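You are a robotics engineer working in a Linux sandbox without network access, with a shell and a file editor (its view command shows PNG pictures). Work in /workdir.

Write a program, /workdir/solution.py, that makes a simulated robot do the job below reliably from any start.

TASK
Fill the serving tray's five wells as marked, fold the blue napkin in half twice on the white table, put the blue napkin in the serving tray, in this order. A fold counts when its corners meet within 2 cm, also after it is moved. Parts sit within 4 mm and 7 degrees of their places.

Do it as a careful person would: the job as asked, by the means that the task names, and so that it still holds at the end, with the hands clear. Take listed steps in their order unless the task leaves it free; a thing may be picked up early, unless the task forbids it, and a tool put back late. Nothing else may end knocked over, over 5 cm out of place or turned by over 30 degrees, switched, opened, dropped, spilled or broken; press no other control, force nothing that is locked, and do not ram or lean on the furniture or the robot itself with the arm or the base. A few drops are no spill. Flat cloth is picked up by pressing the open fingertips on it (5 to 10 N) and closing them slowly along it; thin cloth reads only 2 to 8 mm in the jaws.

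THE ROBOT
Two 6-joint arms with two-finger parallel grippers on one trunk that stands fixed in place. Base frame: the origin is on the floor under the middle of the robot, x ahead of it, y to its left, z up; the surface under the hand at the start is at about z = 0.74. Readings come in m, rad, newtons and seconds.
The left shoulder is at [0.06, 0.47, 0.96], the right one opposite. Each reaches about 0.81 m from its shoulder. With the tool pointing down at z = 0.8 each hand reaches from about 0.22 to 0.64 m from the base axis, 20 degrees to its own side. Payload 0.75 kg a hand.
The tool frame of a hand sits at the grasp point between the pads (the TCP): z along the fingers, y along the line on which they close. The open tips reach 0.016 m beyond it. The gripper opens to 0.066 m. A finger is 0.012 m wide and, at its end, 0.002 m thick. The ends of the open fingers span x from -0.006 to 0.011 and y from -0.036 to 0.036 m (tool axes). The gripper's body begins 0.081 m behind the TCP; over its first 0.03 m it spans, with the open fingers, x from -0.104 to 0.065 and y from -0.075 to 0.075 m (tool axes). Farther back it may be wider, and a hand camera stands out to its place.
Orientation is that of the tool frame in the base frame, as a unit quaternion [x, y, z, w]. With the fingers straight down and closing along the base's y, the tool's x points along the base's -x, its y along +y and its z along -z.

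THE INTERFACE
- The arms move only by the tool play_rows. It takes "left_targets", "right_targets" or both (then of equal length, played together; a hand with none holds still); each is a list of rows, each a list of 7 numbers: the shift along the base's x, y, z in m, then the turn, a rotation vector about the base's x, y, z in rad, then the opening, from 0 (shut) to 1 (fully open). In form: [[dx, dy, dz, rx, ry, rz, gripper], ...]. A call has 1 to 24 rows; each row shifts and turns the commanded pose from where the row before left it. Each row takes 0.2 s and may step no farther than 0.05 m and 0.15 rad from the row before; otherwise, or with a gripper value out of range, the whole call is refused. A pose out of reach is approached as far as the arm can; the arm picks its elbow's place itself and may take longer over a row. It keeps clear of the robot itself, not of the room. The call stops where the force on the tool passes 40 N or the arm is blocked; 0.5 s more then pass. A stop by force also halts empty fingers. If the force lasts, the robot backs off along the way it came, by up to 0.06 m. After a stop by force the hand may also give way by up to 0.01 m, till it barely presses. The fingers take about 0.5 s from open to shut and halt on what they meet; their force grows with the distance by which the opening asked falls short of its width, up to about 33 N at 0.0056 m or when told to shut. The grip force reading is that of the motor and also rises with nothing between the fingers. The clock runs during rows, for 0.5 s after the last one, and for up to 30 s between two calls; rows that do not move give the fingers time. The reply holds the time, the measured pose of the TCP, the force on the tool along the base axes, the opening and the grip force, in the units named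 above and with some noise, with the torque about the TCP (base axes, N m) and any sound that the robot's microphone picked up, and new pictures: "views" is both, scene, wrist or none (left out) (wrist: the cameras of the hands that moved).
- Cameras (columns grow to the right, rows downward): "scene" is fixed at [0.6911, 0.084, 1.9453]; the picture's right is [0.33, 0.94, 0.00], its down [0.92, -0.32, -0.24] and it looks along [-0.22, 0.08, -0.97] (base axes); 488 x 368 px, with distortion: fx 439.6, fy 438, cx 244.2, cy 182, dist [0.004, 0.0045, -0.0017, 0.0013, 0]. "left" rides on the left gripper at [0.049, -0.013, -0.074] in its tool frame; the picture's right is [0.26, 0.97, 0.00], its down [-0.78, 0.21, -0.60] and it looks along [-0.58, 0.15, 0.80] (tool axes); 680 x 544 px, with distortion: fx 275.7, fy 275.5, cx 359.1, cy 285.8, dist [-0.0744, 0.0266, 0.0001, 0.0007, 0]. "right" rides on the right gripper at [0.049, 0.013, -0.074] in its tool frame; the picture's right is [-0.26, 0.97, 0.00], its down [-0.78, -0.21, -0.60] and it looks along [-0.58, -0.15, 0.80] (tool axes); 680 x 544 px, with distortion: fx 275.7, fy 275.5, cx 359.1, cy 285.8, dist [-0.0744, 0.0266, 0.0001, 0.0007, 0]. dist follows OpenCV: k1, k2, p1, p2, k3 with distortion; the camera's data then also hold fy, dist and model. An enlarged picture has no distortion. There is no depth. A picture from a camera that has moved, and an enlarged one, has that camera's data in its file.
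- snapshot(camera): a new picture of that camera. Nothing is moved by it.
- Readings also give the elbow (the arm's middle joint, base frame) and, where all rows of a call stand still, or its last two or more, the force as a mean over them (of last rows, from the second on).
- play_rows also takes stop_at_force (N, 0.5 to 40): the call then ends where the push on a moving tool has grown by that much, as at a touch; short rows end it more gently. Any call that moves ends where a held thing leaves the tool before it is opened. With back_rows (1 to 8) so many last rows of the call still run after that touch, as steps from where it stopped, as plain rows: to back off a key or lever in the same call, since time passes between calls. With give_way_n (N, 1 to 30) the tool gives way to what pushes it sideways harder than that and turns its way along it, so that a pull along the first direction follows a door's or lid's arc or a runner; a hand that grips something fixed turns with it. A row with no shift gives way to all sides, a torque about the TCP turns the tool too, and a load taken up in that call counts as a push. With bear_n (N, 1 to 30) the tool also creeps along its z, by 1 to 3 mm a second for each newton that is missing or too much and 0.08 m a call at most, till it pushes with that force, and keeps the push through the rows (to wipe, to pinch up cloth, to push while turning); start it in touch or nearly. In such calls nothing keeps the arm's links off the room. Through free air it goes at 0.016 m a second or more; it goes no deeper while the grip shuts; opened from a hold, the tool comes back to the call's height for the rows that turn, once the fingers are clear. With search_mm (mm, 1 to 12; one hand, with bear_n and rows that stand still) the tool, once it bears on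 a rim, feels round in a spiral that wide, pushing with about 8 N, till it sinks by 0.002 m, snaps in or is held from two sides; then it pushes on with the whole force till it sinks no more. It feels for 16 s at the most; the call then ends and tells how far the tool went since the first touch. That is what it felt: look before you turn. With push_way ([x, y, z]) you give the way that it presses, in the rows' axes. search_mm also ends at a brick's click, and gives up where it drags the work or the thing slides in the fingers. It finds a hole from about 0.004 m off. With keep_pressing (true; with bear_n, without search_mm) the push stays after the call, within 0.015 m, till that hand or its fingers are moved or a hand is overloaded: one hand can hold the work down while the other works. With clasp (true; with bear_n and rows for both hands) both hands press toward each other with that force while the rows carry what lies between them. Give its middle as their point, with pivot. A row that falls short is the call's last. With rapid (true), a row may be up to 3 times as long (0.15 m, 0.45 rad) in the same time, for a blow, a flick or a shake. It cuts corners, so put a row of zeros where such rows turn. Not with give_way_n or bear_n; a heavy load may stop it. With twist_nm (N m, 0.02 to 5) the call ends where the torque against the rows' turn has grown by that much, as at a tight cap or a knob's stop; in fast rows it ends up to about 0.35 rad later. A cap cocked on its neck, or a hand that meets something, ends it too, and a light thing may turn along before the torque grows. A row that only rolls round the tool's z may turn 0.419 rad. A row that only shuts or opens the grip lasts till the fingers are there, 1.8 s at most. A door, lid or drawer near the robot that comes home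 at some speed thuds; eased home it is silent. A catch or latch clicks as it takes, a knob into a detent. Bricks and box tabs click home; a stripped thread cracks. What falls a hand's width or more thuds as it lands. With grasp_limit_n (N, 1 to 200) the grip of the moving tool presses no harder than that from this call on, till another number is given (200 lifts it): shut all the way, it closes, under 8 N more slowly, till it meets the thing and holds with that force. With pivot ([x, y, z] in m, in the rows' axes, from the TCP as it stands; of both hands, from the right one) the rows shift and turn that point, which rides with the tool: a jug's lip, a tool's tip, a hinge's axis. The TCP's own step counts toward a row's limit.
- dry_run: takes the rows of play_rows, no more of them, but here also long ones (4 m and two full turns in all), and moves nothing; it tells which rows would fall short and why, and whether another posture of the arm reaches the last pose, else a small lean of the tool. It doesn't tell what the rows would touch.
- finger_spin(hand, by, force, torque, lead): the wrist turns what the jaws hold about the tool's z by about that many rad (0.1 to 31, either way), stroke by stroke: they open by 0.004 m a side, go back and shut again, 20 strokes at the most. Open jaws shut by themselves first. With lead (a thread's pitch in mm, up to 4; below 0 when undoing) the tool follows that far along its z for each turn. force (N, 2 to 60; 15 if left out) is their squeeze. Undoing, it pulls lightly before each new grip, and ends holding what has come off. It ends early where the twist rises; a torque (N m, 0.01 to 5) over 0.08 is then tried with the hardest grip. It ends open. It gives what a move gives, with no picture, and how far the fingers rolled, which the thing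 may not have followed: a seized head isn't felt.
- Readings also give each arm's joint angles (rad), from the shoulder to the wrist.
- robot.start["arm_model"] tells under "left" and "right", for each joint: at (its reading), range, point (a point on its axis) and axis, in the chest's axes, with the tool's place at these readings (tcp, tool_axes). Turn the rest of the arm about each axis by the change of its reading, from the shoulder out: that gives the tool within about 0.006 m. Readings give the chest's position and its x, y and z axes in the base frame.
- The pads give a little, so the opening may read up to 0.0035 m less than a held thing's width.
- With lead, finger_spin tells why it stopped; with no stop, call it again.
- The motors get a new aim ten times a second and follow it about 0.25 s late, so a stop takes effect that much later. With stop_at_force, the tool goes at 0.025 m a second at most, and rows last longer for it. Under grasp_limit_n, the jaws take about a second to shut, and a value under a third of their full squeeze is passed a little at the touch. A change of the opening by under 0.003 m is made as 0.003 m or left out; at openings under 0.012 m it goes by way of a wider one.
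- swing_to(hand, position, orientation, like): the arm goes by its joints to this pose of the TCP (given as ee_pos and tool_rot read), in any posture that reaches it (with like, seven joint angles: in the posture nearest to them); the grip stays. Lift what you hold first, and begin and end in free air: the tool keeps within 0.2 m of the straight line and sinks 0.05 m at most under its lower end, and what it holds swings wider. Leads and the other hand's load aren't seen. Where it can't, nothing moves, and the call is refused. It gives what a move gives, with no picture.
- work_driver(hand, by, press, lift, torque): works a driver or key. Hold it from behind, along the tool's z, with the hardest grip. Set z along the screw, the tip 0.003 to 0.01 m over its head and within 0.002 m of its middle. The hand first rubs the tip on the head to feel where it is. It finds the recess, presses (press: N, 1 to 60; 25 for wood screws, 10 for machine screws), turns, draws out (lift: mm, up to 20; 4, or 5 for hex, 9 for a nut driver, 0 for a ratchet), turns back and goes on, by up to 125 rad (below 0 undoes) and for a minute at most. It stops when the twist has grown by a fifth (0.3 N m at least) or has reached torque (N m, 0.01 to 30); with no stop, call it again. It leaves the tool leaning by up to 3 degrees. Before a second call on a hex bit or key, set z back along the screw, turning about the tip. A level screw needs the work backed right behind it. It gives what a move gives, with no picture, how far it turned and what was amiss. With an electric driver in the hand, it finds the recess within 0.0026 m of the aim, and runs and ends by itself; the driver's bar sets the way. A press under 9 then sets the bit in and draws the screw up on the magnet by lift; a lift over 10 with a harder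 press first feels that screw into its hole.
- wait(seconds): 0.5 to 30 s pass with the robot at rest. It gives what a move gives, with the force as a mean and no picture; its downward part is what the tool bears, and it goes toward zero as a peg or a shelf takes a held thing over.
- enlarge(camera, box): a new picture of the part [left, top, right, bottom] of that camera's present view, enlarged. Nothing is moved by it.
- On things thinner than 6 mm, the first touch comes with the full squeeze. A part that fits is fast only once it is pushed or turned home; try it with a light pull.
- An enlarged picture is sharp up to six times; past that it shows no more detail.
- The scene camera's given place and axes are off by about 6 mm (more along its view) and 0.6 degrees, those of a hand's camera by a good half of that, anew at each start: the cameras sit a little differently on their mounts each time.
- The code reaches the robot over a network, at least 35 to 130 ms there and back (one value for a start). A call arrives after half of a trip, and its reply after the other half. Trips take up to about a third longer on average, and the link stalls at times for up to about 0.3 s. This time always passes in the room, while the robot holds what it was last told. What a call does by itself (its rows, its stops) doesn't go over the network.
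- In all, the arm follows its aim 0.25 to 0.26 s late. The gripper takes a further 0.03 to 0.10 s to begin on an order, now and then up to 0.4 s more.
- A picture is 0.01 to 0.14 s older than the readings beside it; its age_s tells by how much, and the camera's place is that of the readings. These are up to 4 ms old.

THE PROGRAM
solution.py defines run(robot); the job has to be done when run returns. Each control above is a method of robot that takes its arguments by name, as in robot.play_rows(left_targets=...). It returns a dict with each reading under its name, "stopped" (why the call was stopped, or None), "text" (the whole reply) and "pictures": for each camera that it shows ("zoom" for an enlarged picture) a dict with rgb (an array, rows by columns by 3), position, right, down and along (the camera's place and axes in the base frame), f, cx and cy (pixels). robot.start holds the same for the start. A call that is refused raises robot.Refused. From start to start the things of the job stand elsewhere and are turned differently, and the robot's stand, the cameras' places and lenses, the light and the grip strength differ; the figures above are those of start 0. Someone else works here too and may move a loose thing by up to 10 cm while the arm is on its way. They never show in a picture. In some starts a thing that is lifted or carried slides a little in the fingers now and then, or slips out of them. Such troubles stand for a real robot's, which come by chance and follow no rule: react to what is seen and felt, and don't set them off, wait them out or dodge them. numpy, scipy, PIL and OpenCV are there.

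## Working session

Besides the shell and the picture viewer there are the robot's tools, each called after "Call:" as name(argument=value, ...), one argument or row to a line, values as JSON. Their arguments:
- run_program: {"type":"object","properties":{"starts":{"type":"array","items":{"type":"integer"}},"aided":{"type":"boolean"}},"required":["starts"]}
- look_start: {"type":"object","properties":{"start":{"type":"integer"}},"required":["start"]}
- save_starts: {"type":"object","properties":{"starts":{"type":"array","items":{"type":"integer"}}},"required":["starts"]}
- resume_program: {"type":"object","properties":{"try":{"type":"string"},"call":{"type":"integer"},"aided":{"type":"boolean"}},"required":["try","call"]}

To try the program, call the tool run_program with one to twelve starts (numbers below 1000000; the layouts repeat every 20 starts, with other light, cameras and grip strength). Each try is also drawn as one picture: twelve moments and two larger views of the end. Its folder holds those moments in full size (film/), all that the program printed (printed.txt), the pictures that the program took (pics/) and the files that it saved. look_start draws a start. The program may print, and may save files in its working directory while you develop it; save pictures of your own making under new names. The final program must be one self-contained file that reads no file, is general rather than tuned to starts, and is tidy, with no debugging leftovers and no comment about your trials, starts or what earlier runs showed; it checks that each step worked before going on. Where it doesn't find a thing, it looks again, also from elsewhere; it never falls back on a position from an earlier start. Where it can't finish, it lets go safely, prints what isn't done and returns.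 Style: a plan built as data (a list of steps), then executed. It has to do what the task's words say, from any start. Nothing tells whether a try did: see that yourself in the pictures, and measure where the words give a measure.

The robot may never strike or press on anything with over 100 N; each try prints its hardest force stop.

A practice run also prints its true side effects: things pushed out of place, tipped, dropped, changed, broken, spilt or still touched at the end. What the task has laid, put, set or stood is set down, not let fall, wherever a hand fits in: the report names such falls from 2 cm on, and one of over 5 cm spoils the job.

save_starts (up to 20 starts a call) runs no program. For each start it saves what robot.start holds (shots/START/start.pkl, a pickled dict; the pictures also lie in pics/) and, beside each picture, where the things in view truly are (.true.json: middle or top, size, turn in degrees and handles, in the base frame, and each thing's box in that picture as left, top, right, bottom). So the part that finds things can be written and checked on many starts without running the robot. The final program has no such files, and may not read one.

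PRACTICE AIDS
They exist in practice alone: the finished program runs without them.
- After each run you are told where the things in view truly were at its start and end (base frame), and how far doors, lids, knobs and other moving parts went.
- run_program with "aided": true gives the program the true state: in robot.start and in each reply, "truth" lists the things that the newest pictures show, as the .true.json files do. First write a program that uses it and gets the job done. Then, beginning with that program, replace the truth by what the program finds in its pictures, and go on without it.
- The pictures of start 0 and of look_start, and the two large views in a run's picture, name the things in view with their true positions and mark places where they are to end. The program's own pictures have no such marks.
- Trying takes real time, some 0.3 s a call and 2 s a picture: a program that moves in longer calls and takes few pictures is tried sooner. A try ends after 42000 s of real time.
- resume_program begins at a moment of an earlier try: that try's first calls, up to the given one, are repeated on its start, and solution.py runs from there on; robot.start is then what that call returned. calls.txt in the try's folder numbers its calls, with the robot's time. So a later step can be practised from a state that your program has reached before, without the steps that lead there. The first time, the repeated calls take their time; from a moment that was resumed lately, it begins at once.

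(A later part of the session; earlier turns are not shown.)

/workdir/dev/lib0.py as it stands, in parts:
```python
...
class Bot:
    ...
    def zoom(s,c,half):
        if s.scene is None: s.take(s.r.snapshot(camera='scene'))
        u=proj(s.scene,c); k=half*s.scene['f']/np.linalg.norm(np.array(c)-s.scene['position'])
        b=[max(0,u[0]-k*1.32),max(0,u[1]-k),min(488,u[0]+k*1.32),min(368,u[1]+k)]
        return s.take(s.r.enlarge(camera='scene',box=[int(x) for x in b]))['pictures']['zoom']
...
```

View /workdir/dev/t.png

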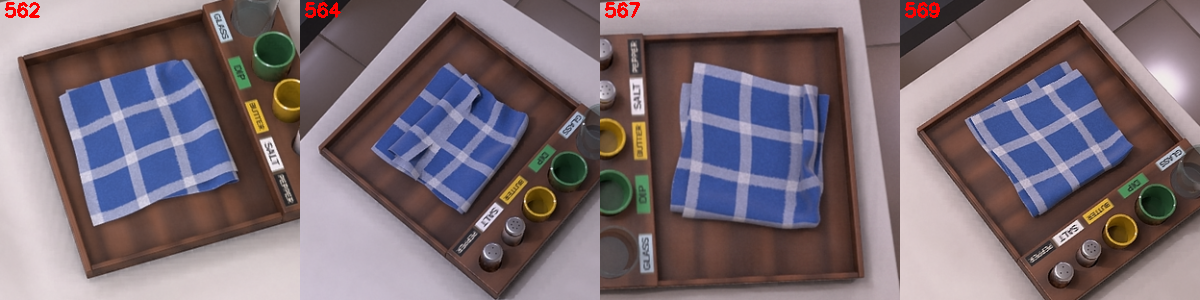

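```bash
cd /workdir && cat src/f_fold.py
```

```text
# ---------------------------------------------------------------- taking hold of cloth

# A pinch: the tool's pose and opening as the fingertips meet the table, and its pose at each width while they shut.
Pinch = namedtuple("Pinch", "tool opening at")


def astride(arm, point, yaw, opening, spare=0.012):
    """A pinch in which both fingers gather the cloth toward the point between them."""
    tool = tip_at(point, pointing_down(yaw))
    tool = arm.leaning(tool, tool[:3, 1], spare)
    return Pinch(tool, opening, lambda width: tool)


def nip(anchor, outward, opening, axes, tilt, lag):
    """A pinch in which one finger stays on the cloth at the anchor and the other one sweeps the border up against it.

    The hand tilts, so that the sweeping finger keeps to the bare table.
    """
    tilted = turn(np.cross(UP, outward) * tilt)

    def at(width):
        swept = width - lag * min(1, (opening - width) / 0.018)
        sweeper = on_table(anchor) + outward * swept + UP * 0.006 * abs(axes[2, 0])
        return tip_at(sweeper - tilted @ outward * width / 2, tilted @ axes[:3, :3])

    return Pinch(at(opening), opening, at)


def backed_off(arm, tool):
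    return arm.leaning(raised(tool @ pose(-0.05 * UP), 0.045), tool[:3, 1], 0.006)


def lift_off(body, arms):
    body.move({arm: [raised(arm.tool, 0.025), backed_off(arm, arm.tool)] for arm in arms}, step=0.025)


def press(body, edges, pinches, force, hover, tries=1, **options):
    """Presses the open fingertips on the cloth; False if the hand cameras do not find its edges where they were.

    With more than one try, a hand that lands off its place or with one finger higher is set down anew.
    """
    body.travel({arm: [cruising(arm, arm.tool), backed_off(arm, each.tool)] for arm, each in pinches.items()},
                {arm: each.opening for arm, each in pinches.items()}, views="wrist")
    goals = {}
    for arm, each in pinches.items():
        if arm.take_bearings(body.hand_view(arm), lambda eye: edges, 0.002 * (hover > 0.02)) is None:
            arm.widen_doubt(0.25)
            return False
        out = level(arm.bearing(each.tool[:3, 3]))
        give = np.r_[-(0.0004 + 0.00045 * force) * out, 0.009 * np.cross(UP, out)]
        goals[arm] = raised(nudged(each.tool, give, apply(each.tool, TIP)), hover)
    for left_over in range(tries)[::-1]:
        body.travel(goals)
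        body.play({arm: [arm.reading_for(goal)] * (6 + int(hover / 0.003)) for arm, goal in goals.items()},
                  bear_n=force, push_way=DOWN, views="wrist", **options)
        for arm, goal in list(goals.items()):
            tool = pinches[arm].tool
            error = np.r_[(apply(arm.tool, TIP) - apply(tool, TIP)) * [1, 1, 0], gap(tool, arm.tool)[3:]]
            note("pressed", arm.name, 1e3 * (apply(arm.tool, TIP) - apply(tool, TIP)), np.degrees(error[3:]))
            goals[arm] = nudged(goal, -0.8 * error, apply(goal, TIP))
            if abs(error[:3] @ tool[:3, 1]) < 0.002 and abs(error[3:] @ np.cross(UP, tool[:3, 1])) < 0.0095:
                del goals[arm]
        if not goals or not left_over:
            return True
        lift_off(body, goals)


def drag(body, edges, holds, shift, force):
    """Presses the open fingertips on the cloth and draws it along by the shift, or till it is taut."""
    if press(body, edges, holds, force, 0.012):
        ways = {arm: straight(arm.aim, pose(shift) @ arm.aim, 0.006) for arm in holds}
        body.play(ways, bear_n=force, push_way=DOWN)
        for arm, each in holds.items(): note("dragged", arm.name, 1e3 * (apply(arm.tool, TIP) - apply(each.tool, TIP)))
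        lift_off(body, holds)


def pinch(body, edges, pinches, force, hover, tries=1, is_sound=lambda: True):
    """Shuts the pressed fingertips along the cloth; False, with the cloth let go, if a hold is empty or not sound."""
    def sweep(shares):
        widths = {arm: np.r_[np.linspace(each.opening, 0.013, 11), np.zeros(4)][shares]
                  for arm, each in pinches.items()}
        ways = {arm: [nudged(arm.aim, gap(each.at(arm.opening), each.at(width))) for width in widths[arm]]
                for arm, each in pinches.items()}
        body.play(ways, widths, bear_n=force, push_way=DOWN, views="wrist")

    if not press(body, edges, pinches, force, hover, tries):
        return False
    sweep(np.arange(1, 15))
    for arm, each in pinches.items(): note("closed", arm.name, 1e3 * (apply(arm.tool, TIP) - apply(each.at(0), TIP)), np.degrees(gap(each.at(0), arm.tool)[3:]), "WIDTH", round(1e3 * arm.width, 1))
    nap("closed")
    missed = [arm for arm in pinches if arm.width < THINNEST_HOLD]
    if missed:
        lift_off(body, missed)
    elif is_sound():
        return True
    pinches = {arm: each for arm, each in pinches.items() if arm not in missed}
    if pinches:
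        sweep(np.arange(10, -1, -1)); nap("undone")
        lift_off(body, pinches)
    return False


def check_hold(arms):
    if min(arm.width for arm in arms) < THINNEST_HOLD:
        raise Trouble("the napkin has slipped out of the fingers")


def let_go(body, arm, outward, opening, way_off=((0, 0.03), (0, 0.08))):
    """Opens the hand so that the finger on the cloth's side stays and the held tail can fall outward.

    Then the hand leaves by these steps outward and up.
    """
    apart = arm.tool[:3, 1] * np.sign(arm.tool[:3, 1] @ outward)
    widths = np.linspace(0.014, opening, 4)
    tools = [pose(arm.tool[:3, 3] + apart * width / 2, arm.tool) for width in widths]
    body.play({arm: [arm.reading_for(tool) for tool in tools]}, {arm: widths}, views="wrist")
    nap("opened")
    away = [arm.leaning(pose(out * outward + height * UP) @ tools[-1], spare=0.004) for out, height in way_off]
    body.move({arm: away}, step=0.015, views="wrist")


# ---------------------------------------------------------------- the first fold

CREASE_X, HANGING = 0.364, 0.1575
SCOOP_WAYS = np.radians([-42, -50, -86])
SCOOP_LEAN, SCOOP_OPENING, SCOOP_HEIGHT, HOLD_LEAN = np.radians(57), 0.055, 0.005, np.radians(47)


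def scooping(tip, way, lean, opening):
    """The tool with one finger under the other and the lower one's tip at this point, leant along the heading way."""
    tilt = turn(np.cross(level(way), UP) * lean)
    return tip_at(tip + tilt @ level(way) * opening / 2, tilt @ pointing_down(way - np.pi / 2))


def lower_tip(arm):
    return apply(arm.tool, TIP - Y * arm.width / 2)


def draw_clear(body, tray, cloth):
    """Draws the open napkin to the right if it lies too near the tray for the left hand; True if it lay clear."""
    arm, (frame, _) = body.right, cloth.box()
    side = cloth.border(frame[:3, 3], frame[:3, 1])
    hand = apply(astride(body.left, side - 0.024 * frame[:3, 1], heading(-frame[:3, 1]), 0.05).tool, hand_points(0.05))
    for way in np.arange(0, 0.12, 0.01):
        if min(tray.clearance(points - way * Y) for points in (hand, cloth.outline)) > 0.018 + 0.015 * (way > 0):
            break
    note("draw clear", way)
    hold = astride(arm, cloth.border(frame[:3, 3], -frame[:3, 1]) + 0.035 * frame[:3, 1], heading(frame[:3, 1]), 0.062)
    if way:
        drag(body, cloth.edges, {arm: hold}, -(way + 0.008) * Y, 4)
    return not way


def gathered_evenly(body, before, frame):
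    """False if the pinches have drawn in too much: what has slid under the fingers would shorten a layer."""
    with suppress(Trouble):
        after, ways = see_napkin(body, 0.0015), np.outer([-1, 1], frame[:3, 0])
        for middle in apply(frame, np.outer([0.155, -0.155], Y)):
            were, ends = np.array([[cloth.border(middle, way, 0.01) for way in ways] for cloth in (before, after)])
            drawn = np.linalg.norm(ends - were, axis=1)[after.lightness_at(ends + 0.008 * ways) > 0.6]; say("GATHERED", ints(drawn))
            if drawn.max(initial=0) > 0.0295 or drawn.sum() > 0.046:
                return False
    return True


def smooth(body, cloth):
    """Draws one half of the open napkin away from the other, so that a ridge between them flattens out."""
    frame, _ = cloth.box()
    way = frame[:3, 0] * np.sign(0.46 - frame[0, 3])
    points = {arm: apply(frame, -0.145 * arm.hand * Y) + 0.08 * way for arm in body.arms.values()}
    holds = {arm: astride(arm, point, arm.bearing(point), 0.05, 0.06) for arm, point in points.items()}
    drag(body, cloth.edges, holds, 0.055 * way, 4); nap("smoothed")


def take_sides(body, tray, weave):
    """Pinches the open napkin at the middles of its left and right side; returns the two pinches."""
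    rumpled = False
    for attempt in range(12):
        park(body, body.arms.values(), attempt % 2)
        try:
            cloth = see_napkin(body, 0.0015)
            if rumpled:
                rumpled = False
                smooth(body, cloth)
                continue
            if attempt < 3 and not draw_clear(body, tray, cloth):
                continue
            weave.learn(cloth); map_truth(weave)
        except Trouble as t:
            note("take_sides", t)
            continue
        points = {body.left: weave.at(0.003, HALF_SIDE - 0.023), body.right: weave.at(0, 0.018 - HALF_SIDE)}
        line = points[body.left] - points[body.right]
        pinches = {arm: astride(arm, point, heading(line * arm.hand), 0.047) for arm, point in points.items()}
        if pinch(body, cloth.edges, pinches, 4, 0.01, 4,
                 lambda: attempt > 5 or gathered_evenly(body, cloth, weave.frame)):
            return pinches
        rumpled = True
    raise Trouble("the open napkin is not found or not caught")


def crease_end(arm, tray):
    """How far to the left the folded napkin can be held, with room for the hand to lie low along its end."""
    def hand(ahead, way, lean=SCOOP_LEAN, opening=SCOOP_OPENING):
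        tool = scooping(np.array([CREASE_X + ahead, 0.17 * ahead, TABLE_Z + 0.004]), way, lean, opening)
        return apply(tool, np.r_[hand_points(opening), arm.wrist + grid(*[[-0.04, 0, 0.04]] * 3)])

    points = np.concatenate([hand(0, SCOOP_WAYS[0]), hand(0.04, SCOOP_WAYS[1]), hand(0.085, SCOOP_WAYS[1]),
                             *[hand(0.13, way) for way in np.linspace(*SCOOP_WAYS[1:], 4)],
                             hand(0.13, SCOOP_WAYS[2], HOLD_LEAN, 0)])
    return next((y for y in np.arange(0.045, -0.04, -0.005) if tray.clearance(points + y * Y) > 0.016), -0.04)


def fold_once(body, tray, weave):
    """Hangs the napkin by the middles of its sides and lays it down doubled, with the crease toward the robot.

    The left hand turns its wrist over on the way, and stays with its lower finger under the crease's end.
    """
    left, right = body.left, body.right
    spots = {arm: each.tool for arm, each in take_sides(body, tray, weave).items()}
    origin = flat(apply(spots[left], TIP), heading(apply(spots[left], TIP) - apply(spots[right], TIP)) - np.pi / 2)
    left_y = crease_end(left, tray); note("left_y", left_y)

    def hands(frame):
        return {arm: arm.leaning(frame @ inverse(origin) @ spot, spare=0.012) for arm, spot in spots.items()}

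    def above(ahead, height, roll=0.0):
        return pose([CREASE_X + ahead, left_y, TABLE_Z + height] + left.shift * [1, 1, 0], turn(-Y * roll))

    body.travel({arm: raised(arm.tool, 0.04) for arm in spots}, step=0.02)
    run = 1.18 * HANGING + 0.03
    top, start = pose(origin[:3, 3] - 0.02 * X + UP * (HANGING + 0.024), origin), above(run, HANGING + 0.024, 0.13)
    frames = [between(origin, top, 0.5)] + [between(top, start, share) for share in np.linspace(0, 1, 5)]
    poses = [hands(frame) for frame in frames]
    body.move({arm: [each[arm] for each in poses] for arm in spots}, step=0.025, rest=2, views="wrist")
    nap("hanging")
    check_hold(spots)
    frames = [start]
    for frame in (above(run / 2 + 0.015, HANGING / 2 + 0.02, 0.2), above(0.03, 0.018, 0.26), above(0, 0.009, 0.26)):
        frames += straight(frames[-1], frame, 0.018)
    poses = [hands(frame) for frame in frames]
    tips = np.array([apply(each[left], TIP) for each in poses])
    last = left.reading_for(scooping(tips[-1], SCOOP_WAYS[0], np.radians(44), 0), -1)
    tips += np.linspace(apply(left.aim, TIP) - tips[0], apply(last, TIP) - tips[-1], len(tips))
    wrist = left.angles_for(last, -1)[3:]
    way = left.wrist_way(left.angles_for(left.aim), [wrist[0], 0.2, wrist[2]], [tips[0]] * 10)
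    body.play({left: way + way[-1:]})
    over = left.wrist_way(left.angles_for(way[-1], 1), [wrist[0], -0.2, wrist[2]], [tips[0]] * 2)[-1]
    body.swing(left, over, -1)
    way = left.wrist_way(left.angles_for(over, -1), wrist, tips[1:])
    body.play({left: way + way[-1:], right: [right.reading_for(each[right]) for each in poses[1:]]}, views="wrist")
    nap("laid")
    check_hold(spots)
    if left.angles[4] > 0:
        raise Trouble("the left wrist did not stay turned over")
    body.move({right: raised(right.tool, 0.003)}, {right: 0.02}, rest=1)
    away = [hands(above(*place))[right] for place in ((-0.022, 0.02, 0.13), (-0.03, 0.05), (-0.02, 0.1))]
    body.move({right: away}, step=0.025)
    strip = see_strip(body, weave)
    spread("fold1", weave.frame)
    borders = [strip.border(weave.at(0.06, y), way * weave.frame[:3, 0]) for y in (-0.14, 0.1) for way in (-1, 1)]
    sides = apply(inverse(weave.frame), borders)
    note("sides", ints(sides[:, 0]))
    if np.ptp(sides[:, 0]) > HALF_SIDE + 0.035:
        raise Trouble("the corners of the first fold do not meet")


def see_strip(body, weave):
    """Looks at the napkin folded once, with the right hand out of the way, and finds the frame of its upper layer."""
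    for place in (0, 1):
        park(body, [body.right], place)
        try:
            strip = see_napkin(body, 0.0035)
            frame, sides = strip.box()
            guess = frame @ pose([sides[0] / 2 - HALF_SIDE - 0.004, 0, 0])
            weave.follow(strip, guess, lambda threads: threads[:, 0] > 0.05)
            return strip
        except Trouble:
            if place:
                raise


def flat_edges(strip, weave, left_end):
    """The edges of the upper layer's squares where it lies flat, up to this far to the left."""
    local = apply(inverse(weave.frame), strip.edges.points)
    return strip.edges[(local[:, 0] > 0.04) & (local[:, 1] < left_end)]


# ---------------------------------------------------------------- the second fold

OPEN_TAIL = 0.036
NIP_DEPTHS, NIP_WAY, NIP_LEAN = (0.027, 0.032, 0.029, 0.036, 0.032, 0.04), np.radians(32), np.radians(44)

# Stretches of the way down as the end is laid over. A place tells how far short of its goal and how high the left hand
# is, then how far ahead of it and above it the right hand is. That one leaves slack, or the lower layer would turn.
# Last comes the share of STEEPER by which the left hand has turned, so that the held tail will fall off its finger.
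LAY_OVER = (((0.144, 0.156, -0.011, -0.008, 0.2), (0.051, 0.07, 0.0, 0.003, 0.8)),
            ((0.026, 0.046, -0.002, 0.008, 1),),
            ((0.001, 0.022, -0.004, 0.012, 1), (-0.003, 0.014, -0.005, 0.014, 1)))
STEEPER = np.radians([12, -8, -1])
WAY_OFF_CREASE = ((0.01, -0.002), (0.022, -0.002), (0.034, 0.004), (0.044, 0.025), (0.048, 0.07))
WAY_OFF_CORNER = ((0.008, 0.008), (0.017, 0.018), (0.028, 0.03), (0.04, 0.05), (0.045, 0.08))


def take_open_corner(body, tray, weave):
    """Slides the left hand's lower finger along under the strip's end and shuts on both layers near the open corner.

    The right hand holds the strip down meanwhile.
    """
    arm, opening = body.left, SCOOP_OPENING
    for _ in range(3):
        strip = see_strip(body, weave)
        pin = astride(body.right, weave.at(0.1, -0.03), heading(weave.frame[:3, 1]), 0.06)
        if press(body, flat_edges(strip, weave, 0.13), {body.right: pin}, 3, 0.012, keep_pressing=True):
            break
    frame = weave.frame
    first, (plough, last) = SCOOP_WAYS[0], SCOOP_WAYS[1:] + heading(frame[:3, 0])
    start = lower_tip(arm)
    low = on_table(start) + UP * SCOOP_HEIGHT + 0.006 * level(first)
    goal = weave.at(HALF_SIDE - 0.029, HALF_SIDE - 0.023) + UP * SCOOP_HEIGHT
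    state("pinned", arm, low, frame)
    shares = np.linspace(0.2, 1, 5)
    tools = [scooping(start + (low - start) * share, first, np.radians(44 + 13 * share ** 2), opening * share)
             for share in shares]
    widths = [0.0, *np.maximum(opening * shares, 0.013)]
    body.play({arm: [arm.reading_for(tool) for tool in tools + tools[-1:]]}, {arm: widths}, views="wrist")
    state("open", arm, low, frame)
    arm.correct()
    turned = low + 0.3 * (goal - low) + 0.35 * frame[:3, 1] * ((goal - low) @ frame[:3, 1])
    tools = [scooping(low + share * (turned - low), first + share * (plough - first), SCOOP_LEAN, opening)
             for share in shares]
    tools += [scooping(tip, plough, SCOOP_LEAN, opening) for tip in ((turned + goal) / 2, goal)]
    body.glide(arm, tools, 0.008, views="wrist")
    state("slid", arm, goal, frame)
    tools = [scooping(goal, way, SCOOP_LEAN, opening) for way in np.linspace(plough, last, 8)[1:]]
    body.glide(arm, tools, 0.01, views="wrist")
    state("round", arm, goal, frame)
    widths, shares = [*np.linspace(opening, 0.013, 5)[1:], 0.0, 0.0, 0.0], np.array([0.3, 0.55, 0.8, 1, 1, 1, 1])
    rises, leans = shares * (0.011 - SCOOP_HEIGHT), SCOOP_LEAN + shares * (HOLD_LEAN - SCOOP_LEAN)
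    tools = [scooping(goal + UP * rise, last, lean, width) for rise, lean, width in zip(rises, leans, widths)]
    body.play({arm: [arm.reading_for(tool) for tool in tools]}, {arm: widths}, views="wrist")
    state("shut", arm, goal, frame)
    lift_off(body, [body.right])
    check_hold([arm])


def take_closed_corner(body, weave):
    """Nips the crease's left end with the right hand; returns where the nipped place lay, and how far from the end."""
    arm = body.right
    for depth in NIP_DEPTHS:
        strip = see_strip(body, weave)
        across, along = weave.frame[:3, 0], weave.frame[:3, 1]
        anchor = strip.border(weave.at(0, HALF_SIDE - 0.045), -across) + 0.025 * across + (0.045 - depth) * along
        state("seen", body.left, weave.at(HALF_SIDE, HALF_SIDE), weave.frame)
        outward = level(heading(along) + NIP_WAY)
        hold = nip(anchor, outward, depth + 0.023, pointing_down(heading(outward) - np.pi / 2, NIP_LEAN), 0.035, 0.0035)
        if pinch(body, flat_edges(strip, weave, 0.12), {arm: hold}, 3, 0.016):
            hands(body)
            body.move({arm: tip_at(anchor + 0.004 * across + 0.04 * UP, hold.tool)}, step=0.015, rest=1, views="wrist")
            note("test lift", round(1e3 * arm.width, 1))
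            if arm.width > THINNEST_HOLD + 0.0003:
                return anchor, depth
            body.move({arm: tip_at(anchor + 0.01 * UP, hold.tool)}, step=0.015)
            let_go(body, arm, outward, 0.04)
    raise Trouble("the napkin's closed corner is not caught")


def fold_again(body, tray, weave):
    """Lifts the strip's left end by both corners, draws the strip along, and lays that end over on the other one."""
    left, right = body.left, body.right
    see_strip(body, weave)
    held = (weave.at(HALF_SIDE, HALF_SIDE) - apply(left.tool, TIP)) @ weave.frame[:3, :3]; note("held", ints(held))
    anchor, depth = take_closed_corner(body, weave)
    tips = {right: anchor, left: on_table(apply(left.tool, TIP))}
    across = weave.frame[:3, 0]
    origin = flat(tips[left], heading(across))
    holds = {arm: inverse(origin) @ tip_at(tip + (arm is right) * 0.002 * across, arm.tool)
             for arm, tip in tips.items()}

    def carry(frames, step, changes=((0, 0, 0),), **options):
        """Takes both holds through the frames; at each, the right one is ahead and higher, the left one steeper."""
        goals = {arm: [] for arm in holds}
        for frame, (lead, rise, share) in zip(frames, changes):
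            for arm, change in ((right, np.r_[0, -lead, rise, 0, 0, 0]), (left, np.r_[0, 0, 0, share * STEEPER])):
                goals[arm].append(arm.leaning(frame @ nudged(holds[arm], change, apply(holds[arm], TIP)), spare=0.004))
        body.travel(goals, step=step, **options)
        hands(body)
        check_hold(holds)

    def laid(back, height):
        corner = flat(weave.at(HALF_SIDE, -HALF_SIDE), heading(weave.frame[:3, 0]))
        return corner @ pose([0.002 - held[0], OPEN_TAIL + back, height])

    carry([origin @ pose([0, 0, 0.05])], 0.02, views="wrist")
    top = pose([origin[0, 3], 0.14 + left.shift[1], TABLE_Z + 0.19])
    carry([origin @ pose([0, 0.01, 0.11]), top], 0.025, [(0, -0.008, 0)] * 2, views="wrist")
    drawn = see_napkin(body, 0.0035)
    end = drawn.outline[drawn.outline[:, 1] < drawn.outline[:, 1].min() + 0.06]
    guess = flat([end[:, 0].max() - HALF_SIDE - 0.003, end[:, 1].min() + HALF_SIDE + 0.005], 0.0)
    weave.follow(drawn, guess, lambda threads: (threads[:, 0] > 0.05) & (threads[:, 1] < -0.06))
    state("drawn", left, weave.at(HALF_SIDE, -HALF_SIDE), weave.frame); note("yaw", np.degrees(heading(weave.frame[:3, 0])), np.degrees(heading(across)))
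    holds[right][:2, 3] += [-0.005, depth - OPEN_TAIL - apply(inverse(origin), anchor)[1]]
    for places, step in zip(LAY_OVER, (0.02, 0.012, 0.012)):
        carry([laid(*place[:2]) for place in places], step, [place[2:] for place in places], views="both")
    state("laid", left, weave.at(HALF_SIDE, -HALF_SIDE), weave.frame)
    let_go(body, right, -weave.frame[:3, 1], 0.044, WAY_OFF_CREASE)
    park(body, [right])
    let_go(body, left, -weave.frame[:3, 1], 0.046, WAY_OFF_CORNER)
    spread("left off", weave.frame)
    body.move({left: left.leaning(top @ holds[left], spare=0.004)})
    body.swing(left, left.reading_for(pose([0.36, 0.25, 1.0], pointing_down(-1.6)), 1), 1)
    see_square(body, 0.0)


def see_square(body, floor):
    """Looks at the napkin with the hands out of the way, and makes sure that it lies folded to a quarter."""
    for place in (0, 1):
        park(body, body.arms.values(), place)
        try:
            square = see_napkin(body, floor + 0.007); note("square", ints(square.box()[1]))
            if abs(square.box()[1] - HALF_SIDE).max() > 0.038:
                raise Trouble("the napkin does not lie folded with its corners together")
            return square
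        except Trouble:
            if place:
                raise
```

```bash
cd /workdir && cat src/g_carry.py src/c_cloth_see.py; cat dev/V.json; ls runs/120_start564 runs/120_start564/pics | tail -40
```

```text
# ---------------------------------------------------------------- laying the napkin in the tray

CORNER_DEPTHS, TOWED_LENGTH = (0.032, 0.033, 0.037, 0.042), 0.135


def towing(start, end, sweep):
    """Frames for a hand that tows a flat thing from lying behind the frame start to lying behind the frame end.

    The smaller the sweep, the more of the turning is done at the two ends.
    """
    tails = [apply(start, -TOWED_LENGTH * Y), apply(end, -(TOWED_LENGTH + sweep / 7) * Y)]
    curve = CubicHermiteSpline([0, 1], tails, [sweep * start[:3, 1], sweep * end[:3, 1]])
    frames = [start]
    for share in np.linspace(0, 1, 300):
        frame = flat(curve(share), heading(curve(share, 1)) - np.pi / 2) @ pose(TOWED_LENGTH * Y)
        if np.linalg.norm(frame[:3, 3] - frames[-1][:3, 3]) > 0.011:
            frames.append(frame)
    return frames[1:] + straight(frames[-1], end, 0.012)


def towing_heights(tray, frames):
    """How high the leading corner has to be at each frame for the napkin to pass over the rim and the parts."""
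    ways = np.r_[0, np.cumsum(np.linalg.norm(np.diff([frame[:3, 3] for frame in frames], axis=0), axis=1))]
    needs = np.full(len(frames), 0.07)
    for index in np.flatnonzero(ways < ways[-1] - 0.1):
        for part in tray.tops:
            aside, ahead, height = apply(inverse(frames[index]), tray.top(part)[:3, 3])
            if abs(aside) < 0.1 + part.radius and abs(ahead + 0.02) < 0.04 + part.radius:
                needs[index] = max(needs[index], min(0.17, height + 0.04 + 0.7 * abs(aside)))
    heights = (needs - 0.7 * abs(ways - ways[:, None])).max(1)
    return np.minimum(heights, np.minimum(0.035 + 1.2 * ways, FLOOR_TOP + 0.012 + 0.9 * (ways[-1] - ways)))


def crosses_wells(tray):
    """Whether the row of wells lies to the right of the bay, so that the napkin has to pass over or round it."""
    return tray.frame[1, 1] < -np.sqrt(0.5)


def passes_glass(tray):
    """Whether the row of wells lies on the near side, so that the napkin has to go round the tall glass."""
    return tray.frame[0, 1] < -np.sqrt(0.5)


def bay_frame(tray):
    """The frame of the napkin's place in the tray, with y along the diagonal on which it comes in."""
    yaw = wrap(4 * heading(tray.frame[:3, 0])) / 4 + np.pi / 4 * (1 if passes_glass(tray) else -1)
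    return flat(apply(tray.frame, BAY_MIDDLE), yaw)


def way_in(tray, start, end):
    """The towing frames into the bay: wide of the glass, and round the shakers if there is table enough before them."""
    if passes_glass(tray):
        return towing(start, end @ pose(axes=turn(-UP * 0.06)), 0.14)
    if crosses_wells(tray) and tray.seat(PEPPER)[0, 3] > 0.39:
        return towing(start, pose(0.03 * tray.frame[:3, 0]) @ end, 0.45)
    return towing(start, end, 0.28)


def lay_in_tray(body, tray):
    """Nips the folded napkin where all its layers join, lifts that corner and tows the rest after it into the tray."""
    arm = body.left
    for depth in CORNER_DEPTHS:
        tray.survey(body)
        square = see_square(body, 0.0); spread("before carry")
        frame, _ = square.box(); note("stack", ints(frame[:2, 3]), ints(square.box()[1]), np.degrees(heading(frame[:3, 0])))
        ahead = unit(frame[:3, 1] - frame[:3, 0])
        anchor = square.border(frame[:3, 3], ahead, 0.02) - depth * ahead
        hold = nip(anchor, ahead, depth + 0.018, astride(arm, anchor, heading(ahead) - np.pi / 2, 0).tool, 0.157, 0.005)
        if pinch(body, square.edges[(square.edges.points - anchor) @ ahead < -0.01], {arm: hold}, 4, 0.022):
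            break
    else:
        raise Trouble("the folded napkin is not caught")
    start = flat(apply(arm.tool, TIP), heading(ahead) - np.pi / 2)
    frames = way_in(tray, start, bay_frame(tray) @ pose(Y * ((anchor - frame[:3, 3]) @ ahead)))
    tools = [arm.leaning(tip_at(apply(each, UP * height), each @ pose(axes=pointing_down(0))), spare=0.008)
             for each, height in zip(frames, towing_heights(tray, frames))]
    note("room", round(1e3 * min(tray.clearance(apply(tool, hand_points(0))) for tool in tools[:-3])), ints(towing_heights(tray, frames).max()))
    tools = [raised(arm.tool, 0.02)] + tools; towed(arm, start, 0)
    for way in np.array_split(np.arange(len(tools)), 6):
        body.travel({arm: [tools[index] for index in way]}, step=0.02, views="wrist"); towed(arm, frames[way[-1] - 1], way[-1])
        check_hold([arm])
    let_go(body, arm, frames[-1][:3, 1], 0.04)


def straighten(body, tray, part):
    """If the napkin has left the shaker leaning in its well, closes the fingers loosely round it, which rights it."""
    if not crosses_wells(tray):
        return
    arm, top, way = body.left, tray.seat(part), -tray.frame[:3, 1]
    tools = [holding(part, top, pointing_down(heading(way) + side * np.pi / 2)) for side in (-1, 1)]
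    tool = arm.leaning(min(tools, key=lambda tool: abs(arm.angles_for(tool)[5])), way, 0.012)
    aside = pose(0.01 * way) @ tool
    for _ in range(4):
        body.travel({arm: [cruising(arm, arm.tool), cruising(arm, tool), raised(aside, 0.045)]},
                    {arm: FULL_OPENING}, views="wrist")
        view = tray.look(body, arm) or body.hand_view(arm); say("UPRIGHT?", part.name, [round(refine_top(view, part, top, np.eye(6)[:2], 0.003, m)[1], 2) for m in (top_match, close_match)], TRUTH and [t["tilt"] for n, t in TRUTH.items() if n.endswith(part.name) and "tilt" in t])
        if refine_top(view, part, top, np.eye(6)[:2], 0.003)[1] > 0.5:
            return
        body.travel({arm: aside}, step=0.012)
        body.travel({arm: tool}, {arm: 2 * part.radius + 0.003}, step=0.003, views="wrist")
        body.grip({arm: wide_opening(part)}, rows=2)
    raise Trouble(f"the {part.name} is not seen to stand upright")


def check_tray(body, tray):
    """Looks whether the parts are still in their wells and the napkin lies flat within the rim."""
    tray.survey(body)
    square = see_square(body, FLOOR_TOP); spread("END")
    local = apply(inverse(tray.frame), square.outline) - BAY_MIDDLE
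    say("FINAL seated", len(tray.seated), "margins", ints(BAY_HALF + local.min(0)[:2]), ints(BAY_HALF - local.max(0)[:2]), "sides", ints(square.box()[1]), "off", ints((square.box()[0][:3, 3] - bay_frame(tray)[:3, 3]) @ bay_frame(tray)[:3, :2]), "turn", round(np.degrees(wrap(4 * (heading(square.box()[0][:3, 0]) - heading(tray.frame[:3, 0]))) / 4)))
    if len(tray.seated) < len(PARTS):
        raise Trouble("a part has left its well")
    if (abs(local[:, :2]) - BAY_HALF).max() > 0.015:
        raise Trouble("the napkin lies over the tray's rim")


# ---------------------------------------------------------------- the plan

Step = namedtuple("Step", "what action things")


def make_plan():
    weave = Weave()
    return [Step("find the tray and its parts", get_bearings, ()),
            *[Step(f"stand the {part.name} in its well", fill_well, (part,)) for part in PARTS],
            Step("fold the napkin in half", fold_once, (weave,)),
            Step("take the folded napkin's open corner", take_open_corner, (weave,)),
            Step("fold the napkin in half again", fold_again, (weave,)),
            Step("lay the napkin in the tray", lay_in_tray, ()),
            *[Step(f"see that the {part.name} still stands upright", straighten, (part,)) for part in (SALT, PEPPER)],
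            Step("check the filled tray", check_tray, ())]


def run(robot):
    """Works through the plan; whatever stops a step, the hands let go and what is left undone is printed."""
    body, tray, plan = Body(robot), Tray(), make_plan()
    for index, step in enumerate(plan):
        try:
            step.action(body, tray, *step.things)
        except Exception as trouble:
            print(f"Stopped: {trouble}.\nNot done: {'; '.join(each.what for each in plan[index:])}.")
            with suppress(Trouble, robot.Refused):
                stand_down(body)
            return
        print(f"Done: {step.what}.")


# ---------------------------------------------------------------- seeing the napkin

CHECK_LOOK = (0.85, 0.52, 0.17, 0.25)
CHECK_PITCH, STRIPE, CHECKS = 0.0603, 0.0133, 6
HALF_SIDE = CHECKS * CHECK_PITCH / 2
WORK_AREA = ((0.16, -0.42), (0.86, 0.62))


class Map:
    """A picture redrawn as seen from straight above, on a level plane; rows run along x and columns along y."""

    def __init__(self, view, low, high, height, cell=0.001):
        self.low, self.cell, self.height = np.array(low[:2], float), cell, height
        axes = [np.arange(a, b, cell) for a, b in zip(low[:2], high[:2])]
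        self.points = grid(*axes, [height]).reshape(len(axes[0]), len(axes[1]), 3)
        pixels = view.project(self.points)
        self.seen = view.sees(pixels, 0)
        self.rgb = view.colour(pixels, 0.5) * self.seen[..., None]
        bright = self.rgb[self.seen] if self.seen.any() else np.ones((1, 3))
        self.white = np.median(bright[bright.min(1) >= np.percentile(bright.min(1), 85)], 0)
        self.shade = self.rgb / np.maximum(self.white, 1)

    def place(self, columns_rows):
        cells = np.asarray(columns_rows, float).reshape(-1, 2)[:, ::-1]
        return np.c_[self.low + cells * self.cell, np.full(len(cells), self.height)]

    def cells(self, points):
        return ((np.asarray(points)[..., :2] - self.low) / self.cell)[..., ::-1]

    def blueness(self):
        red, _, blue = np.moveaxis(self.shade, -1, 0)
        return (blue - red) / (blue + red + 0.1)


def check_edges(plan):
    """The outlines of the napkin's dark squares."""
    dark = plan.blueness() > 0.27
    red = cv2.GaussianBlur(plan.shade[..., 0], (0, 0), 0.8)
    slope = np.stack(np.gradient(cv2.GaussianBlur(red, (0, 0), 1.2))[::-1], -1)
    edges = Edges()
    for outline in cv2.findContours(dark.astype(np.uint8), cv2.RETR_LIST, cv2.CHAIN_APPROX_NONE)[0]:
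        if cv2.contourArea(outline) * plan.cell ** 2 < 4e-4:
            continue
        cells = outline[::8, 0].astype(np.float32)
        outward = unit(sample(slope, cells))
        offsets = np.arange(-4, 4.1, 0.25)
        rise = np.maximum(np.gradient(sample(red, cells[:, None] + outward[:, None] * offsets[:, None]), axis=1), 0)
        weights = np.maximum(rise - 0.5 * rise.max(1, keepdims=True), 0) + 1e-9
        cells = cells + outward * ((weights * offsets).sum(1) / weights.sum(1))[:, None]
        across = np.c_[outward[:, ::-1], np.zeros(len(cells))]
        edges += Edges(plan.place(cells), np.cross(UP, across), [CHECK_LOOK] * len(cells))[rise.sum(1) > 0.2]
    return edges


def flat(point, yaw):
    """A frame on the table."""
    return pose([point[0], point[1], TABLE_Z], turn(UP * yaw))


def on_table(points):
    return points * [1, 1, 0] + UP * TABLE_Z


def rigid_fit(points, places):
    """The level shift and turn that take the points closest to the places."""
    a, b = points - points.mean(0), places - places.mean(0)
    rotation = turn(UP * np.arctan2(np.cross(a, b)[:, 2].sum(), (a * b)[:, :2].sum()))
    return pose(places.mean(0) - rotation @ points.mean(0), rotation)


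class Cloth:
    """What a picture shows of the napkin: its outline, the middles of its whole dark squares, and their edges."""

    def __init__(self, view, height, area):
        self.plan = plan = Map(view, *area, height)
        self.blue = blue = cv2.GaussianBlur(plan.blueness(), (0, 0), 1.0) * (plan.shade[..., 2] > 0.3)
        squares = cv2.morphologyEx((blue > 0.27).astype(np.uint8), cv2.MORPH_OPEN, np.ones((5, 5)))
        near_squares = cv2.dilate(squares, np.ones((45, 45)))
        cloth = cv2.morphologyEx((blue > 0.045) * near_squares, cv2.MORPH_CLOSE, np.ones((5, 5)))
        labels, count = ndimage.label(cv2.morphologyEx(cloth, cv2.MORPH_OPEN, np.ones((3, 3))))
        darks = ndimage.sum(blue > 0.27, labels, np.arange(count + 1))
        if darks[1:].max(initial=0) * plan.cell ** 2 < 0.003:
            raise Trouble("the napkin is not in sight")
        mask = ndimage.binary_fill_holes(labels == 1 + darks[1:].argmax())
        contours, _ = cv2.findContours(mask.astype(np.uint8), cv2.RETR_EXTERNAL, cv2.CHAIN_APPROX_NONE)
        self.outline = plan.place(contours[0])
        self.edges = check_edges(plan)
        red = cv2.GaussianBlur(plan.shade[..., 0], (0, 0), 0.8)
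        dark = mask & (red < (np.median(red[mask & (blue > 0.27)]) + np.median(red[mask & (blue < 0.2)])) / 2)
        dark = cv2.morphologyEx(dark.astype(np.uint8), cv2.MORPH_OPEN, np.ones((7, 7)))
        _, _, stats, middles = cv2.connectedComponentsWithStats(dark)
        sizes = stats[:, cv2.CC_STAT_AREA] * (plan.cell / (CHECK_PITCH - STRIPE)) ** 2
        self.squares = plan.place(middles[(sizes > 0.8) & (sizes < 1.25)])

    def box(self):
        """The frame of the smallest rectangle round the outline, turned by 45 degrees at most, and its sides."""
        corners = cv2.boxPoints(cv2.minAreaRect(self.outline[:, :2].astype(np.float32)))
        frame = flat(corners.mean(0), wrap(4 * heading(corners[1] - corners[0])) / 4)
        return frame, np.ptp(apply(inverse(frame), self.outline), axis=0)[:2]

    def border(self, point, outward, width=0.015):
        """The outline's outermost place on the line through the point."""
        offsets = self.outline - point
        reach = offsets[abs(offsets @ np.cross(UP, outward)) < width] @ outward
        if not len(reach):
            raise Trouble("the napkin's border is hidden")
        return point + outward * np.median(reach[reach > reach.max() - 0.006])

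    def blueness_at(self, points):
        return sample(self.blue, self.plan.cells(points))

    def lightness_at(self, points):
        return sample(self.plan.shade, self.plan.cells(points)).min(-1)


class Weave:
    """The napkin's own shape, taken while it lies open: where its threads run, in a frame at its middle.

    Once it is folded, the frame is that of the layer which was last seen on top.
    """

    def __init__(self):
        self.frame, self.threads, self.squares, self.weights = np.eye(4), None, None, None

    def learn(self, cloth):
        frame, _ = cloth.box()
        if len(cloth.squares) < 30:
            raise Trouble("the napkin is not seen lying open")
        local = apply(inverse(frame), cloth.squares)[:, :2]
        index = np.round((local - (local.min(0) + local.max(0)) / 2) / CHECK_PITCH - 0.5) + 0.5
        self.threads = np.c_[index * CHECK_PITCH, np.zeros(len(index))]
        for axis, way in enumerate(np.eye(3)[:2]):
            beyond = [cloth.squares[index[:, axis] * side > 2] + side * CHECK_PITCH / 2 * frame[:3, axis]
                      for side in (-1, 1)]
            low, high = (np.median(cloth.blueness_at(points)) for points in beyond)
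            self.threads += np.sign(low - high) * STRIPE / 2 * way
        self.frame = rigid_fit(self.threads, cloth.squares)
        self.squares = apply(inverse(self.frame), cloth.squares)
        nearness = self.nearness(self.threads)
        self.weights = np.linalg.solve(nearness + 0.01 * np.eye(len(nearness)), self.squares - self.threads)

    def nearness(self, threads):
        distances = np.linalg.norm(np.reshape(threads, (-1, 1, 3)) - self.threads, axis=2)
        return np.exp(-0.5 * (distances / 0.08) ** 2)

    def at(self, along, across):
        """Where the point lies that is that far from the middle, counted along the threads."""
        threads = np.stack(np.broadcast_arrays(along, across, 0.0), -1)
        return on_table(apply(self.frame, threads + (self.nearness(threads) @ self.weights).reshape(threads.shape)))

    def follow(self, cloth, guess, uppermost):
        """Finds the frame of the part that is uppermost (a test on thread places), from a guess."""
        own = self.squares[uppermost(self.threads)]
        for reach in (0.029, 0.015, 0.006):
            distances = np.linalg.norm(apply(guess, own)[:, None] - cloth.squares, axis=2)
            matched = distances.min(1, initial=1) < reach
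            if matched.sum() < max(2, len(own) / 2):
                raise Trouble("the napkin's top layer does not lie flat")
            guess = rigid_fit(own[matched], cloth.squares[distances.argmin(1)[matched]])
        self.frame = guess


def see_napkin(body, height):
    """The napkin in an enlarged scene picture, taken to lie at this height over the table."""
    outline = Cloth(body.scene_view(), TABLE_Z + height, WORK_AREA).outline[:, :2]
    middle, half = (outline.min(0) + outline.max(0)) / 2, np.maximum(np.ptp(outline, axis=0) / 2 + 0.04, 0.2)
    view = body.scene_view(grid(*np.transpose([middle - half, middle + half]), [TABLE_Z]))
    return Cloth(view, TABLE_Z + height, (middle - half - 0.05, middle + half + 0.05))
{}
177_zoom.json
177_zoom.png
179_scene.json
179_scene.png
180_zoom.json
180_zoom.png
182_scene.json
182_scene.png
183_zoom.json
183_zoom.png
184_left.json
184_left.png
186_left.json
186_left.png
187_left.json
187_left.png
188_left.json
188_left.png
190_left.json
190_left.png
191_left.json
191_left.png
192_left.json
192_left.png
193_left.json
193_left.png
194_left.json
194_left.png
195_left.json
195_left.png
196_left.json
196_left.png
199_scene.json
199_scene.png
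200_zoom.json
200_zoom.png
202_scene.json
202_scene.png
203_zoom.json
203_zoom.png
```

```bash
cd /workdir && cat > dev/t130.py <<'P'
"""the last zoom pictures of the tries: t130.py RUN N START..."""
import sys,glob,cv2,numpy as np
R=[]
for s in sys.argv[3:]:
    F=sorted(glob.glob(f'/workdir/runs/{sys.argv[1]}_start{s}/pics/*zoom.png'))[-int(sys.argv[2]):]; T=[]
    for f in F:
        im=cv2.imread(f); h,w=im.shape[:2]; k=int(min(h,w)*0.48)
        im=cv2.resize(im[h//2-k:h//2+k,w//2-k:w//2+k],(260,260),interpolation=cv2.INTER_AREA); cv2.putText(im,s+' '+f.split('/')[-1][:3],(4,16),0,0.5,(0,0,255),2); T.append(im)
    R.append(np.hstack(T))
cv2.imwrite('/workdir/dev/t.png',np.vstack(R))
P
python3 dev/t130.py 120 6 562 564 567; cat src/z_dev.py; ls dev | tr '\n' ' '
```

```text
# ---- development aids
import time, os, pickle
np.set_printoptions(precision=1, suppress=True, linewidth=200)
T0 = time.time()
CALLS = [0]
TRUTH = {}
LOG = open("log.txt", "w") if "runs" in os.getcwd() else None
def say(*a): print(*a, file=LOG, flush=True)
def note(*a): say("   ", *a)
def trace(body, reply, plans):
    odd = [l for l in reply["text"].split("\n") if not l.startswith(("left_", "right_", "chest", "t:")) and "joints allow" not in l]
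    o = f'[{CALLS[0]}] t={reply["t"]:.1f} ({time.time()-T0:.0f})'
    for arm in plans: o += f' | {arm.name[0]} {1e3*arm.tool[:3,3]} e{1e3*gap(arm.aim,arm.reading)[:3]} F{arm.force.round()} w{1e3*arm.width:.1f}'
    say(o, *odd, reply["stopped"] or "")
class Spy:
    def __init__(s, robot):
        s._r = robot; s.start = robot.start; s.Refused = robot.Refused; s.log = [("start", {}, robot.start)]; s._see(robot.start)
    def _see(s, r):
        seen = set()
        for t in r.get("truth") or []:
            if t["name"] not in seen: TRUTH[t["name"]] = t; seen.add(t["name"])
    def __getattr__(s, name):
        def call(**k):
            r = getattr(s._r, name)(**k); CALLS[0] += 1; s._see(r)
            if LOG: pickle.dump((name, k, {a: b for a, b in r.items() if a != "pictures"}), open("calls.pkl", "ab"))
            return r
        return call
def keep(kind, view, part, top, across=None, path="kept.pkl"):
    if LOG or path != "kept.pkl": pickle.dump(dict(kind=kind, call=CALLS[0], part=part.name, camera=view.camera.copy(), top=top, across=across, hidden=cv2.imencode(".png", view.hidden)[1], truth=next((t for n, t in TRUTH.items() if part.name in n and "label" not in n and "well" not in n and "tilt" in t), None)), open(path, "ab"))
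def nap(tag=""):
    t = TRUTH.get("blue napkin")
    if t is None: return
    c = np.array(t["own_corners"]); d = lambda i, j: round(1e3 * np.linalg.norm(c[i] - c[j]))
    say("    NAPKIN", tag, (1e3 * c).round().astype(int).tolist(), t["top_z"], t["lies_open"], "d03 d12 d01 d23 d02 d13", d(0, 3), d(1, 2), d(0, 1), d(2, 3), d(0, 2), d(1, 3)); return c
def start_number():
    import re
    return int(re.search(r"start(\d+)", os.getcwd()).group(1))
V = {}
SEEN = [np.eye(3)[:2]]
def corners(): return np.array(TRUTH["blue napkin"]["own_corners"])
def seen_corners():
    c = corners(); return np.c_[np.c_[c[:, :2], np.ones(4)] @ SEEN[0].T, c[:, 2]]
def similar(a, b):
    a, b = a @ [1, 1j], b @ [1, 1j]; k = np.vdot(a - a.mean(), b - b.mean()) / np.vdot(a - a.mean(), a - a.mean()); t = b.mean() - k * a.mean()
    return np.array([[k.real, -k.imag, t.real], [k.imag, k.real, t.imag]])
def map_truth(weave):
    if not TRUTH: return
    seen = weave.at(HALF_SIDE * np.array([-1, -1, 1, 1]), HALF_SIDE * np.array([1, -1, -1, 1]))[:, :2]
    SEEN[0] = similar(corners()[:, :2], seen)
    note("truth map residual", 1e3 * (seen_corners()[:, :2] - seen).ravel())
def ints(x): return np.round(1e3 * np.asarray(x)).astype(int).tolist()
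def state(tag, arm, goal, frame):
    if not TRUTH: return
    axes = frame[:3, :3].T
    say("AT", tag, "tip off", ints(axes @ (lower_tip(arm) - goal)), "corners from goal", ints((seen_corners() - on_table(goal)) @ axes.T), "top", TRUTH["blue napkin"]["top_z"], "w", round(1e3 * arm.width, 1))
def spread(tag, frame=np.eye(4)):
    if not TRUTH: return
    c = seen_corners(); w = np.linalg.norm(c[:, None] - c, axis=2).max()
    say("SPREAD", tag, round(1e3 * w), ints((c - on_table(c[1:3].mean(0))) @ frame[:3, :3]), "at", ints(c[1:3].mean(0)[:2]), "top", TRUTH["blue napkin"]["top_z"], TRUTH["blue napkin"]["lies_open"])
def towed(arm, frame, index):
    if not TRUTH: return
    c = seen_corners(); tip = apply(arm.tool, TIP); line = tip - c.mean(0); w = np.linalg.norm(c[:, None] - c, axis=2).max()
    say("TOWED", index, "tip", ints(tip - UP * TABLE_Z), "plan", round(np.degrees(heading(frame[:3, 1]))), "is", round(np.degrees(heading(line))), "len", ints(np.linalg.norm(line[:2])), "z", ints(c[:, 2].mean() - TABLE_Z), "spread", ints(w), "w", round(1e3 * arm.width, 1))
def hands(body):
    B = np.r_[HAND_BOXES, [[[-0.027, -0.06, -0.068], [0.027, 0.06, -0.04]]]]; P = np.concatenate([grid(*np.linspace(lo, hi, 5).T) for lo, hi in B]); a, b = body.left.tool, body.right.tool
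    note("hands", round(1e3 * min(box_distance(apply(inverse(a) @ b, P), B), box_distance(apply(inverse(b) @ a, P), B))), ints(apply(b, TIP) - apply(a, TIP)), np.degrees(body.left.angles[3:]).round(), np.degrees(body.right.angles[3:]).round())
def run(robot):
    try: trial(robot)
    except Trouble as t: say("TROUBLE", t)
    except Exception:
        import traceback; say("CRASH", traceback.format_exc())
        if LOG is None: raise
class Keeper(pickle.Pickler):
    def persistent_id(s, o):
        if isinstance(o, Spy): return "robot"
        if isinstance(o, Part): return "part:" + o.name
        if isinstance(o, type) and globals().get(o.__name__) is o and o.__module__ == Part.__module__: return "class:" + o.__name__
def checkpoint(path, index, body, tray, weave):
    body.overview._blurred = {}
    with open(path, "wb") as f: Keeper(f).dump((index, body, tray, weave, SEEN[0], CALLS[0], dict(TRUTH)))
def restore(path, spy):
    class Loader(pickle.Unpickler):
        def persistent_load(s, p):
            return spy if p == "robot" else next(x for x in PARTS if x.name == p[5:]) if p.startswith("part:") else globals()[p[6:]]
    index, body, tray, weave, SEEN[0], CALLS[0], truth = Loader(open(path, "rb")).load()
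    TRUTH.update(truth)
    return index, body, tray, weave
def drive(robot, variant, skip=lambda step: False):
    """The whole plan, or a queued job (dev/jobs/START_*.json: run, call, V, do) from a checkpoint."""
    import glob, json
    s = start_number(); spy = Spy(robot); plan = make_plan(); first = 0; job = None
    V.update(json.load(open("/workdir/dev/V.json")))
    if robot.start["t"] > 0:
        for f in sorted(glob.glob(f"/workdir/dev/jobs/{s}_*.json")):
            try: os.rename(f, f + ".taken"); job = json.load(open(f + ".taken")); break
            except OSError: pass
        first, body, tray, weave = restore(f"/workdir/runs/{job['run']}_start{s}/ck_{job['call']}.pkl", spy)
        plan = [step._replace(things=(weave,)) if step.things and isinstance(step.things[0], Weave) else step for step in plan]
        V.update(job["V"]); say("JOB", job)
        if job.get("do"): return globals()[job["do"]](body, tray, weave)
    else:
        if LOG: pickle.dump(robot.start, open("start.pkl", "wb"))
        body, tray, weave = Body(spy), Tray(), plan[6].things[0]; V.update(variant(s))
    say("VARIANT", V)
    for index, step in list(enumerate(plan))[first:(job or {}).get("until")]:
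        if not job and skip(step): continue
        say("STEP", step.what, CALLS[0])
        if LOG and not job: checkpoint(f"ck_{CALLS[0]}.pkl", index, body, tray, weave)
        try: step.action(body, tray, *step.things)
        except Trouble as t:
            if step.action is not fill_well: raise
            say("TROUBLE", t)
    say("DONE")
V.json b.py base.py build.sh calls.py ck.py clean.py clean_before_tidy.py clean_out.py col.py cq.py cr.py dev_build_110.py e.py e1.py e10.py e11.py e12.py e13.py e14.py e15.py e16.py e17.py e18.py e18m.py e19.py e2.py e20.py e21.py e22.py e23.py e24.py e25.py e26.py e27.py e28.py e29.py e3.py e30.py e31.py e32.py e33.py e34.py e35.py e36.py e37.py e3a.py e3b.py e4.py e5.py e6.py e7.py e8.py e9.py ear.py ear2.py endv.sh errm.py fake.py fing.pkl fing.py fing2.py fq2.py fric.py jl.py job.py jobs jq.py lag.pkl lag.py lag2.py layouts.txt lib0.py lib_now.py m_left0.png m_left1.png m_right0.png m_right1.png m_scene0.png m_scene1.png mont.py nip.py nipv.py o0.png o5.png o9.png offl.py old_b_arm.py old_cloth_see.py optb.py paths.py pic.py pic2.py play.pkl rec.py recpic.py replay.py sag.npy scoop.py sol_033.py solution_048.py solution_069.py solution_108.py solution_119.py sq.py src_032 src_033 src_036 src_037 src_038 src_043 src_047 src_048pre src_052 src_054 src_057 src_059 src_068 src_069 src_075 src_083 src_093 src_094 src_108 src_119 stiff.npy sum.py synth.py t.png t1.py t10.py t100.py t101.py t102.py t103.py t104.py t105.py t106.py t107.py t108.py t109.py t11.py t110.py t111.py t112.py t113.py t114.py t12.py t120.py t121.py t122.py t123.py t124.py t125.py t13.py t130.py t14.py t15.py t16.py t17.py t18.py t19.py t2.png t2.py t20.py t21.py t22.py t23.py t24.py t25.py t26.py t27.py t28.py t29.py t3.py t30.py t31.py t32.py t33.py t34.py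 t35.py t36.py t37.py t38.py t39.py t4.py t40.py t41.py t42.py t43.py t44.py t45.py t46.py t47.py t48.py t49.py t5.py t50.py t51.py t52.py t53.py t54.py t55.py t56.pkl t56.py t57.py t58.pkl t58.py t58b.py t58c.py t59.py t6.py t60.py t61.py t62.py t63.py t64.py t65.py t66.py t67.py t68.pkl t68.py t69.py t7.py t70.py t71.py t72.pkl t72.py t73.py t73_0.pkl t73_1.pkl t74.pkl t74.py t75.py t8.py t80.py t81.py t82.py t83.py t84.py t85.py t86.py t87.py t88.py t89.py t9.py t90.py t91.py t92.py t93.py t94.py t95.py t96.py t97.py t98.npy t98.py t99.py t_a.png t_b.png tidy1.py tile.py traym.py trays.pkl tw.py unused.py util.py zooms.pkl 
```

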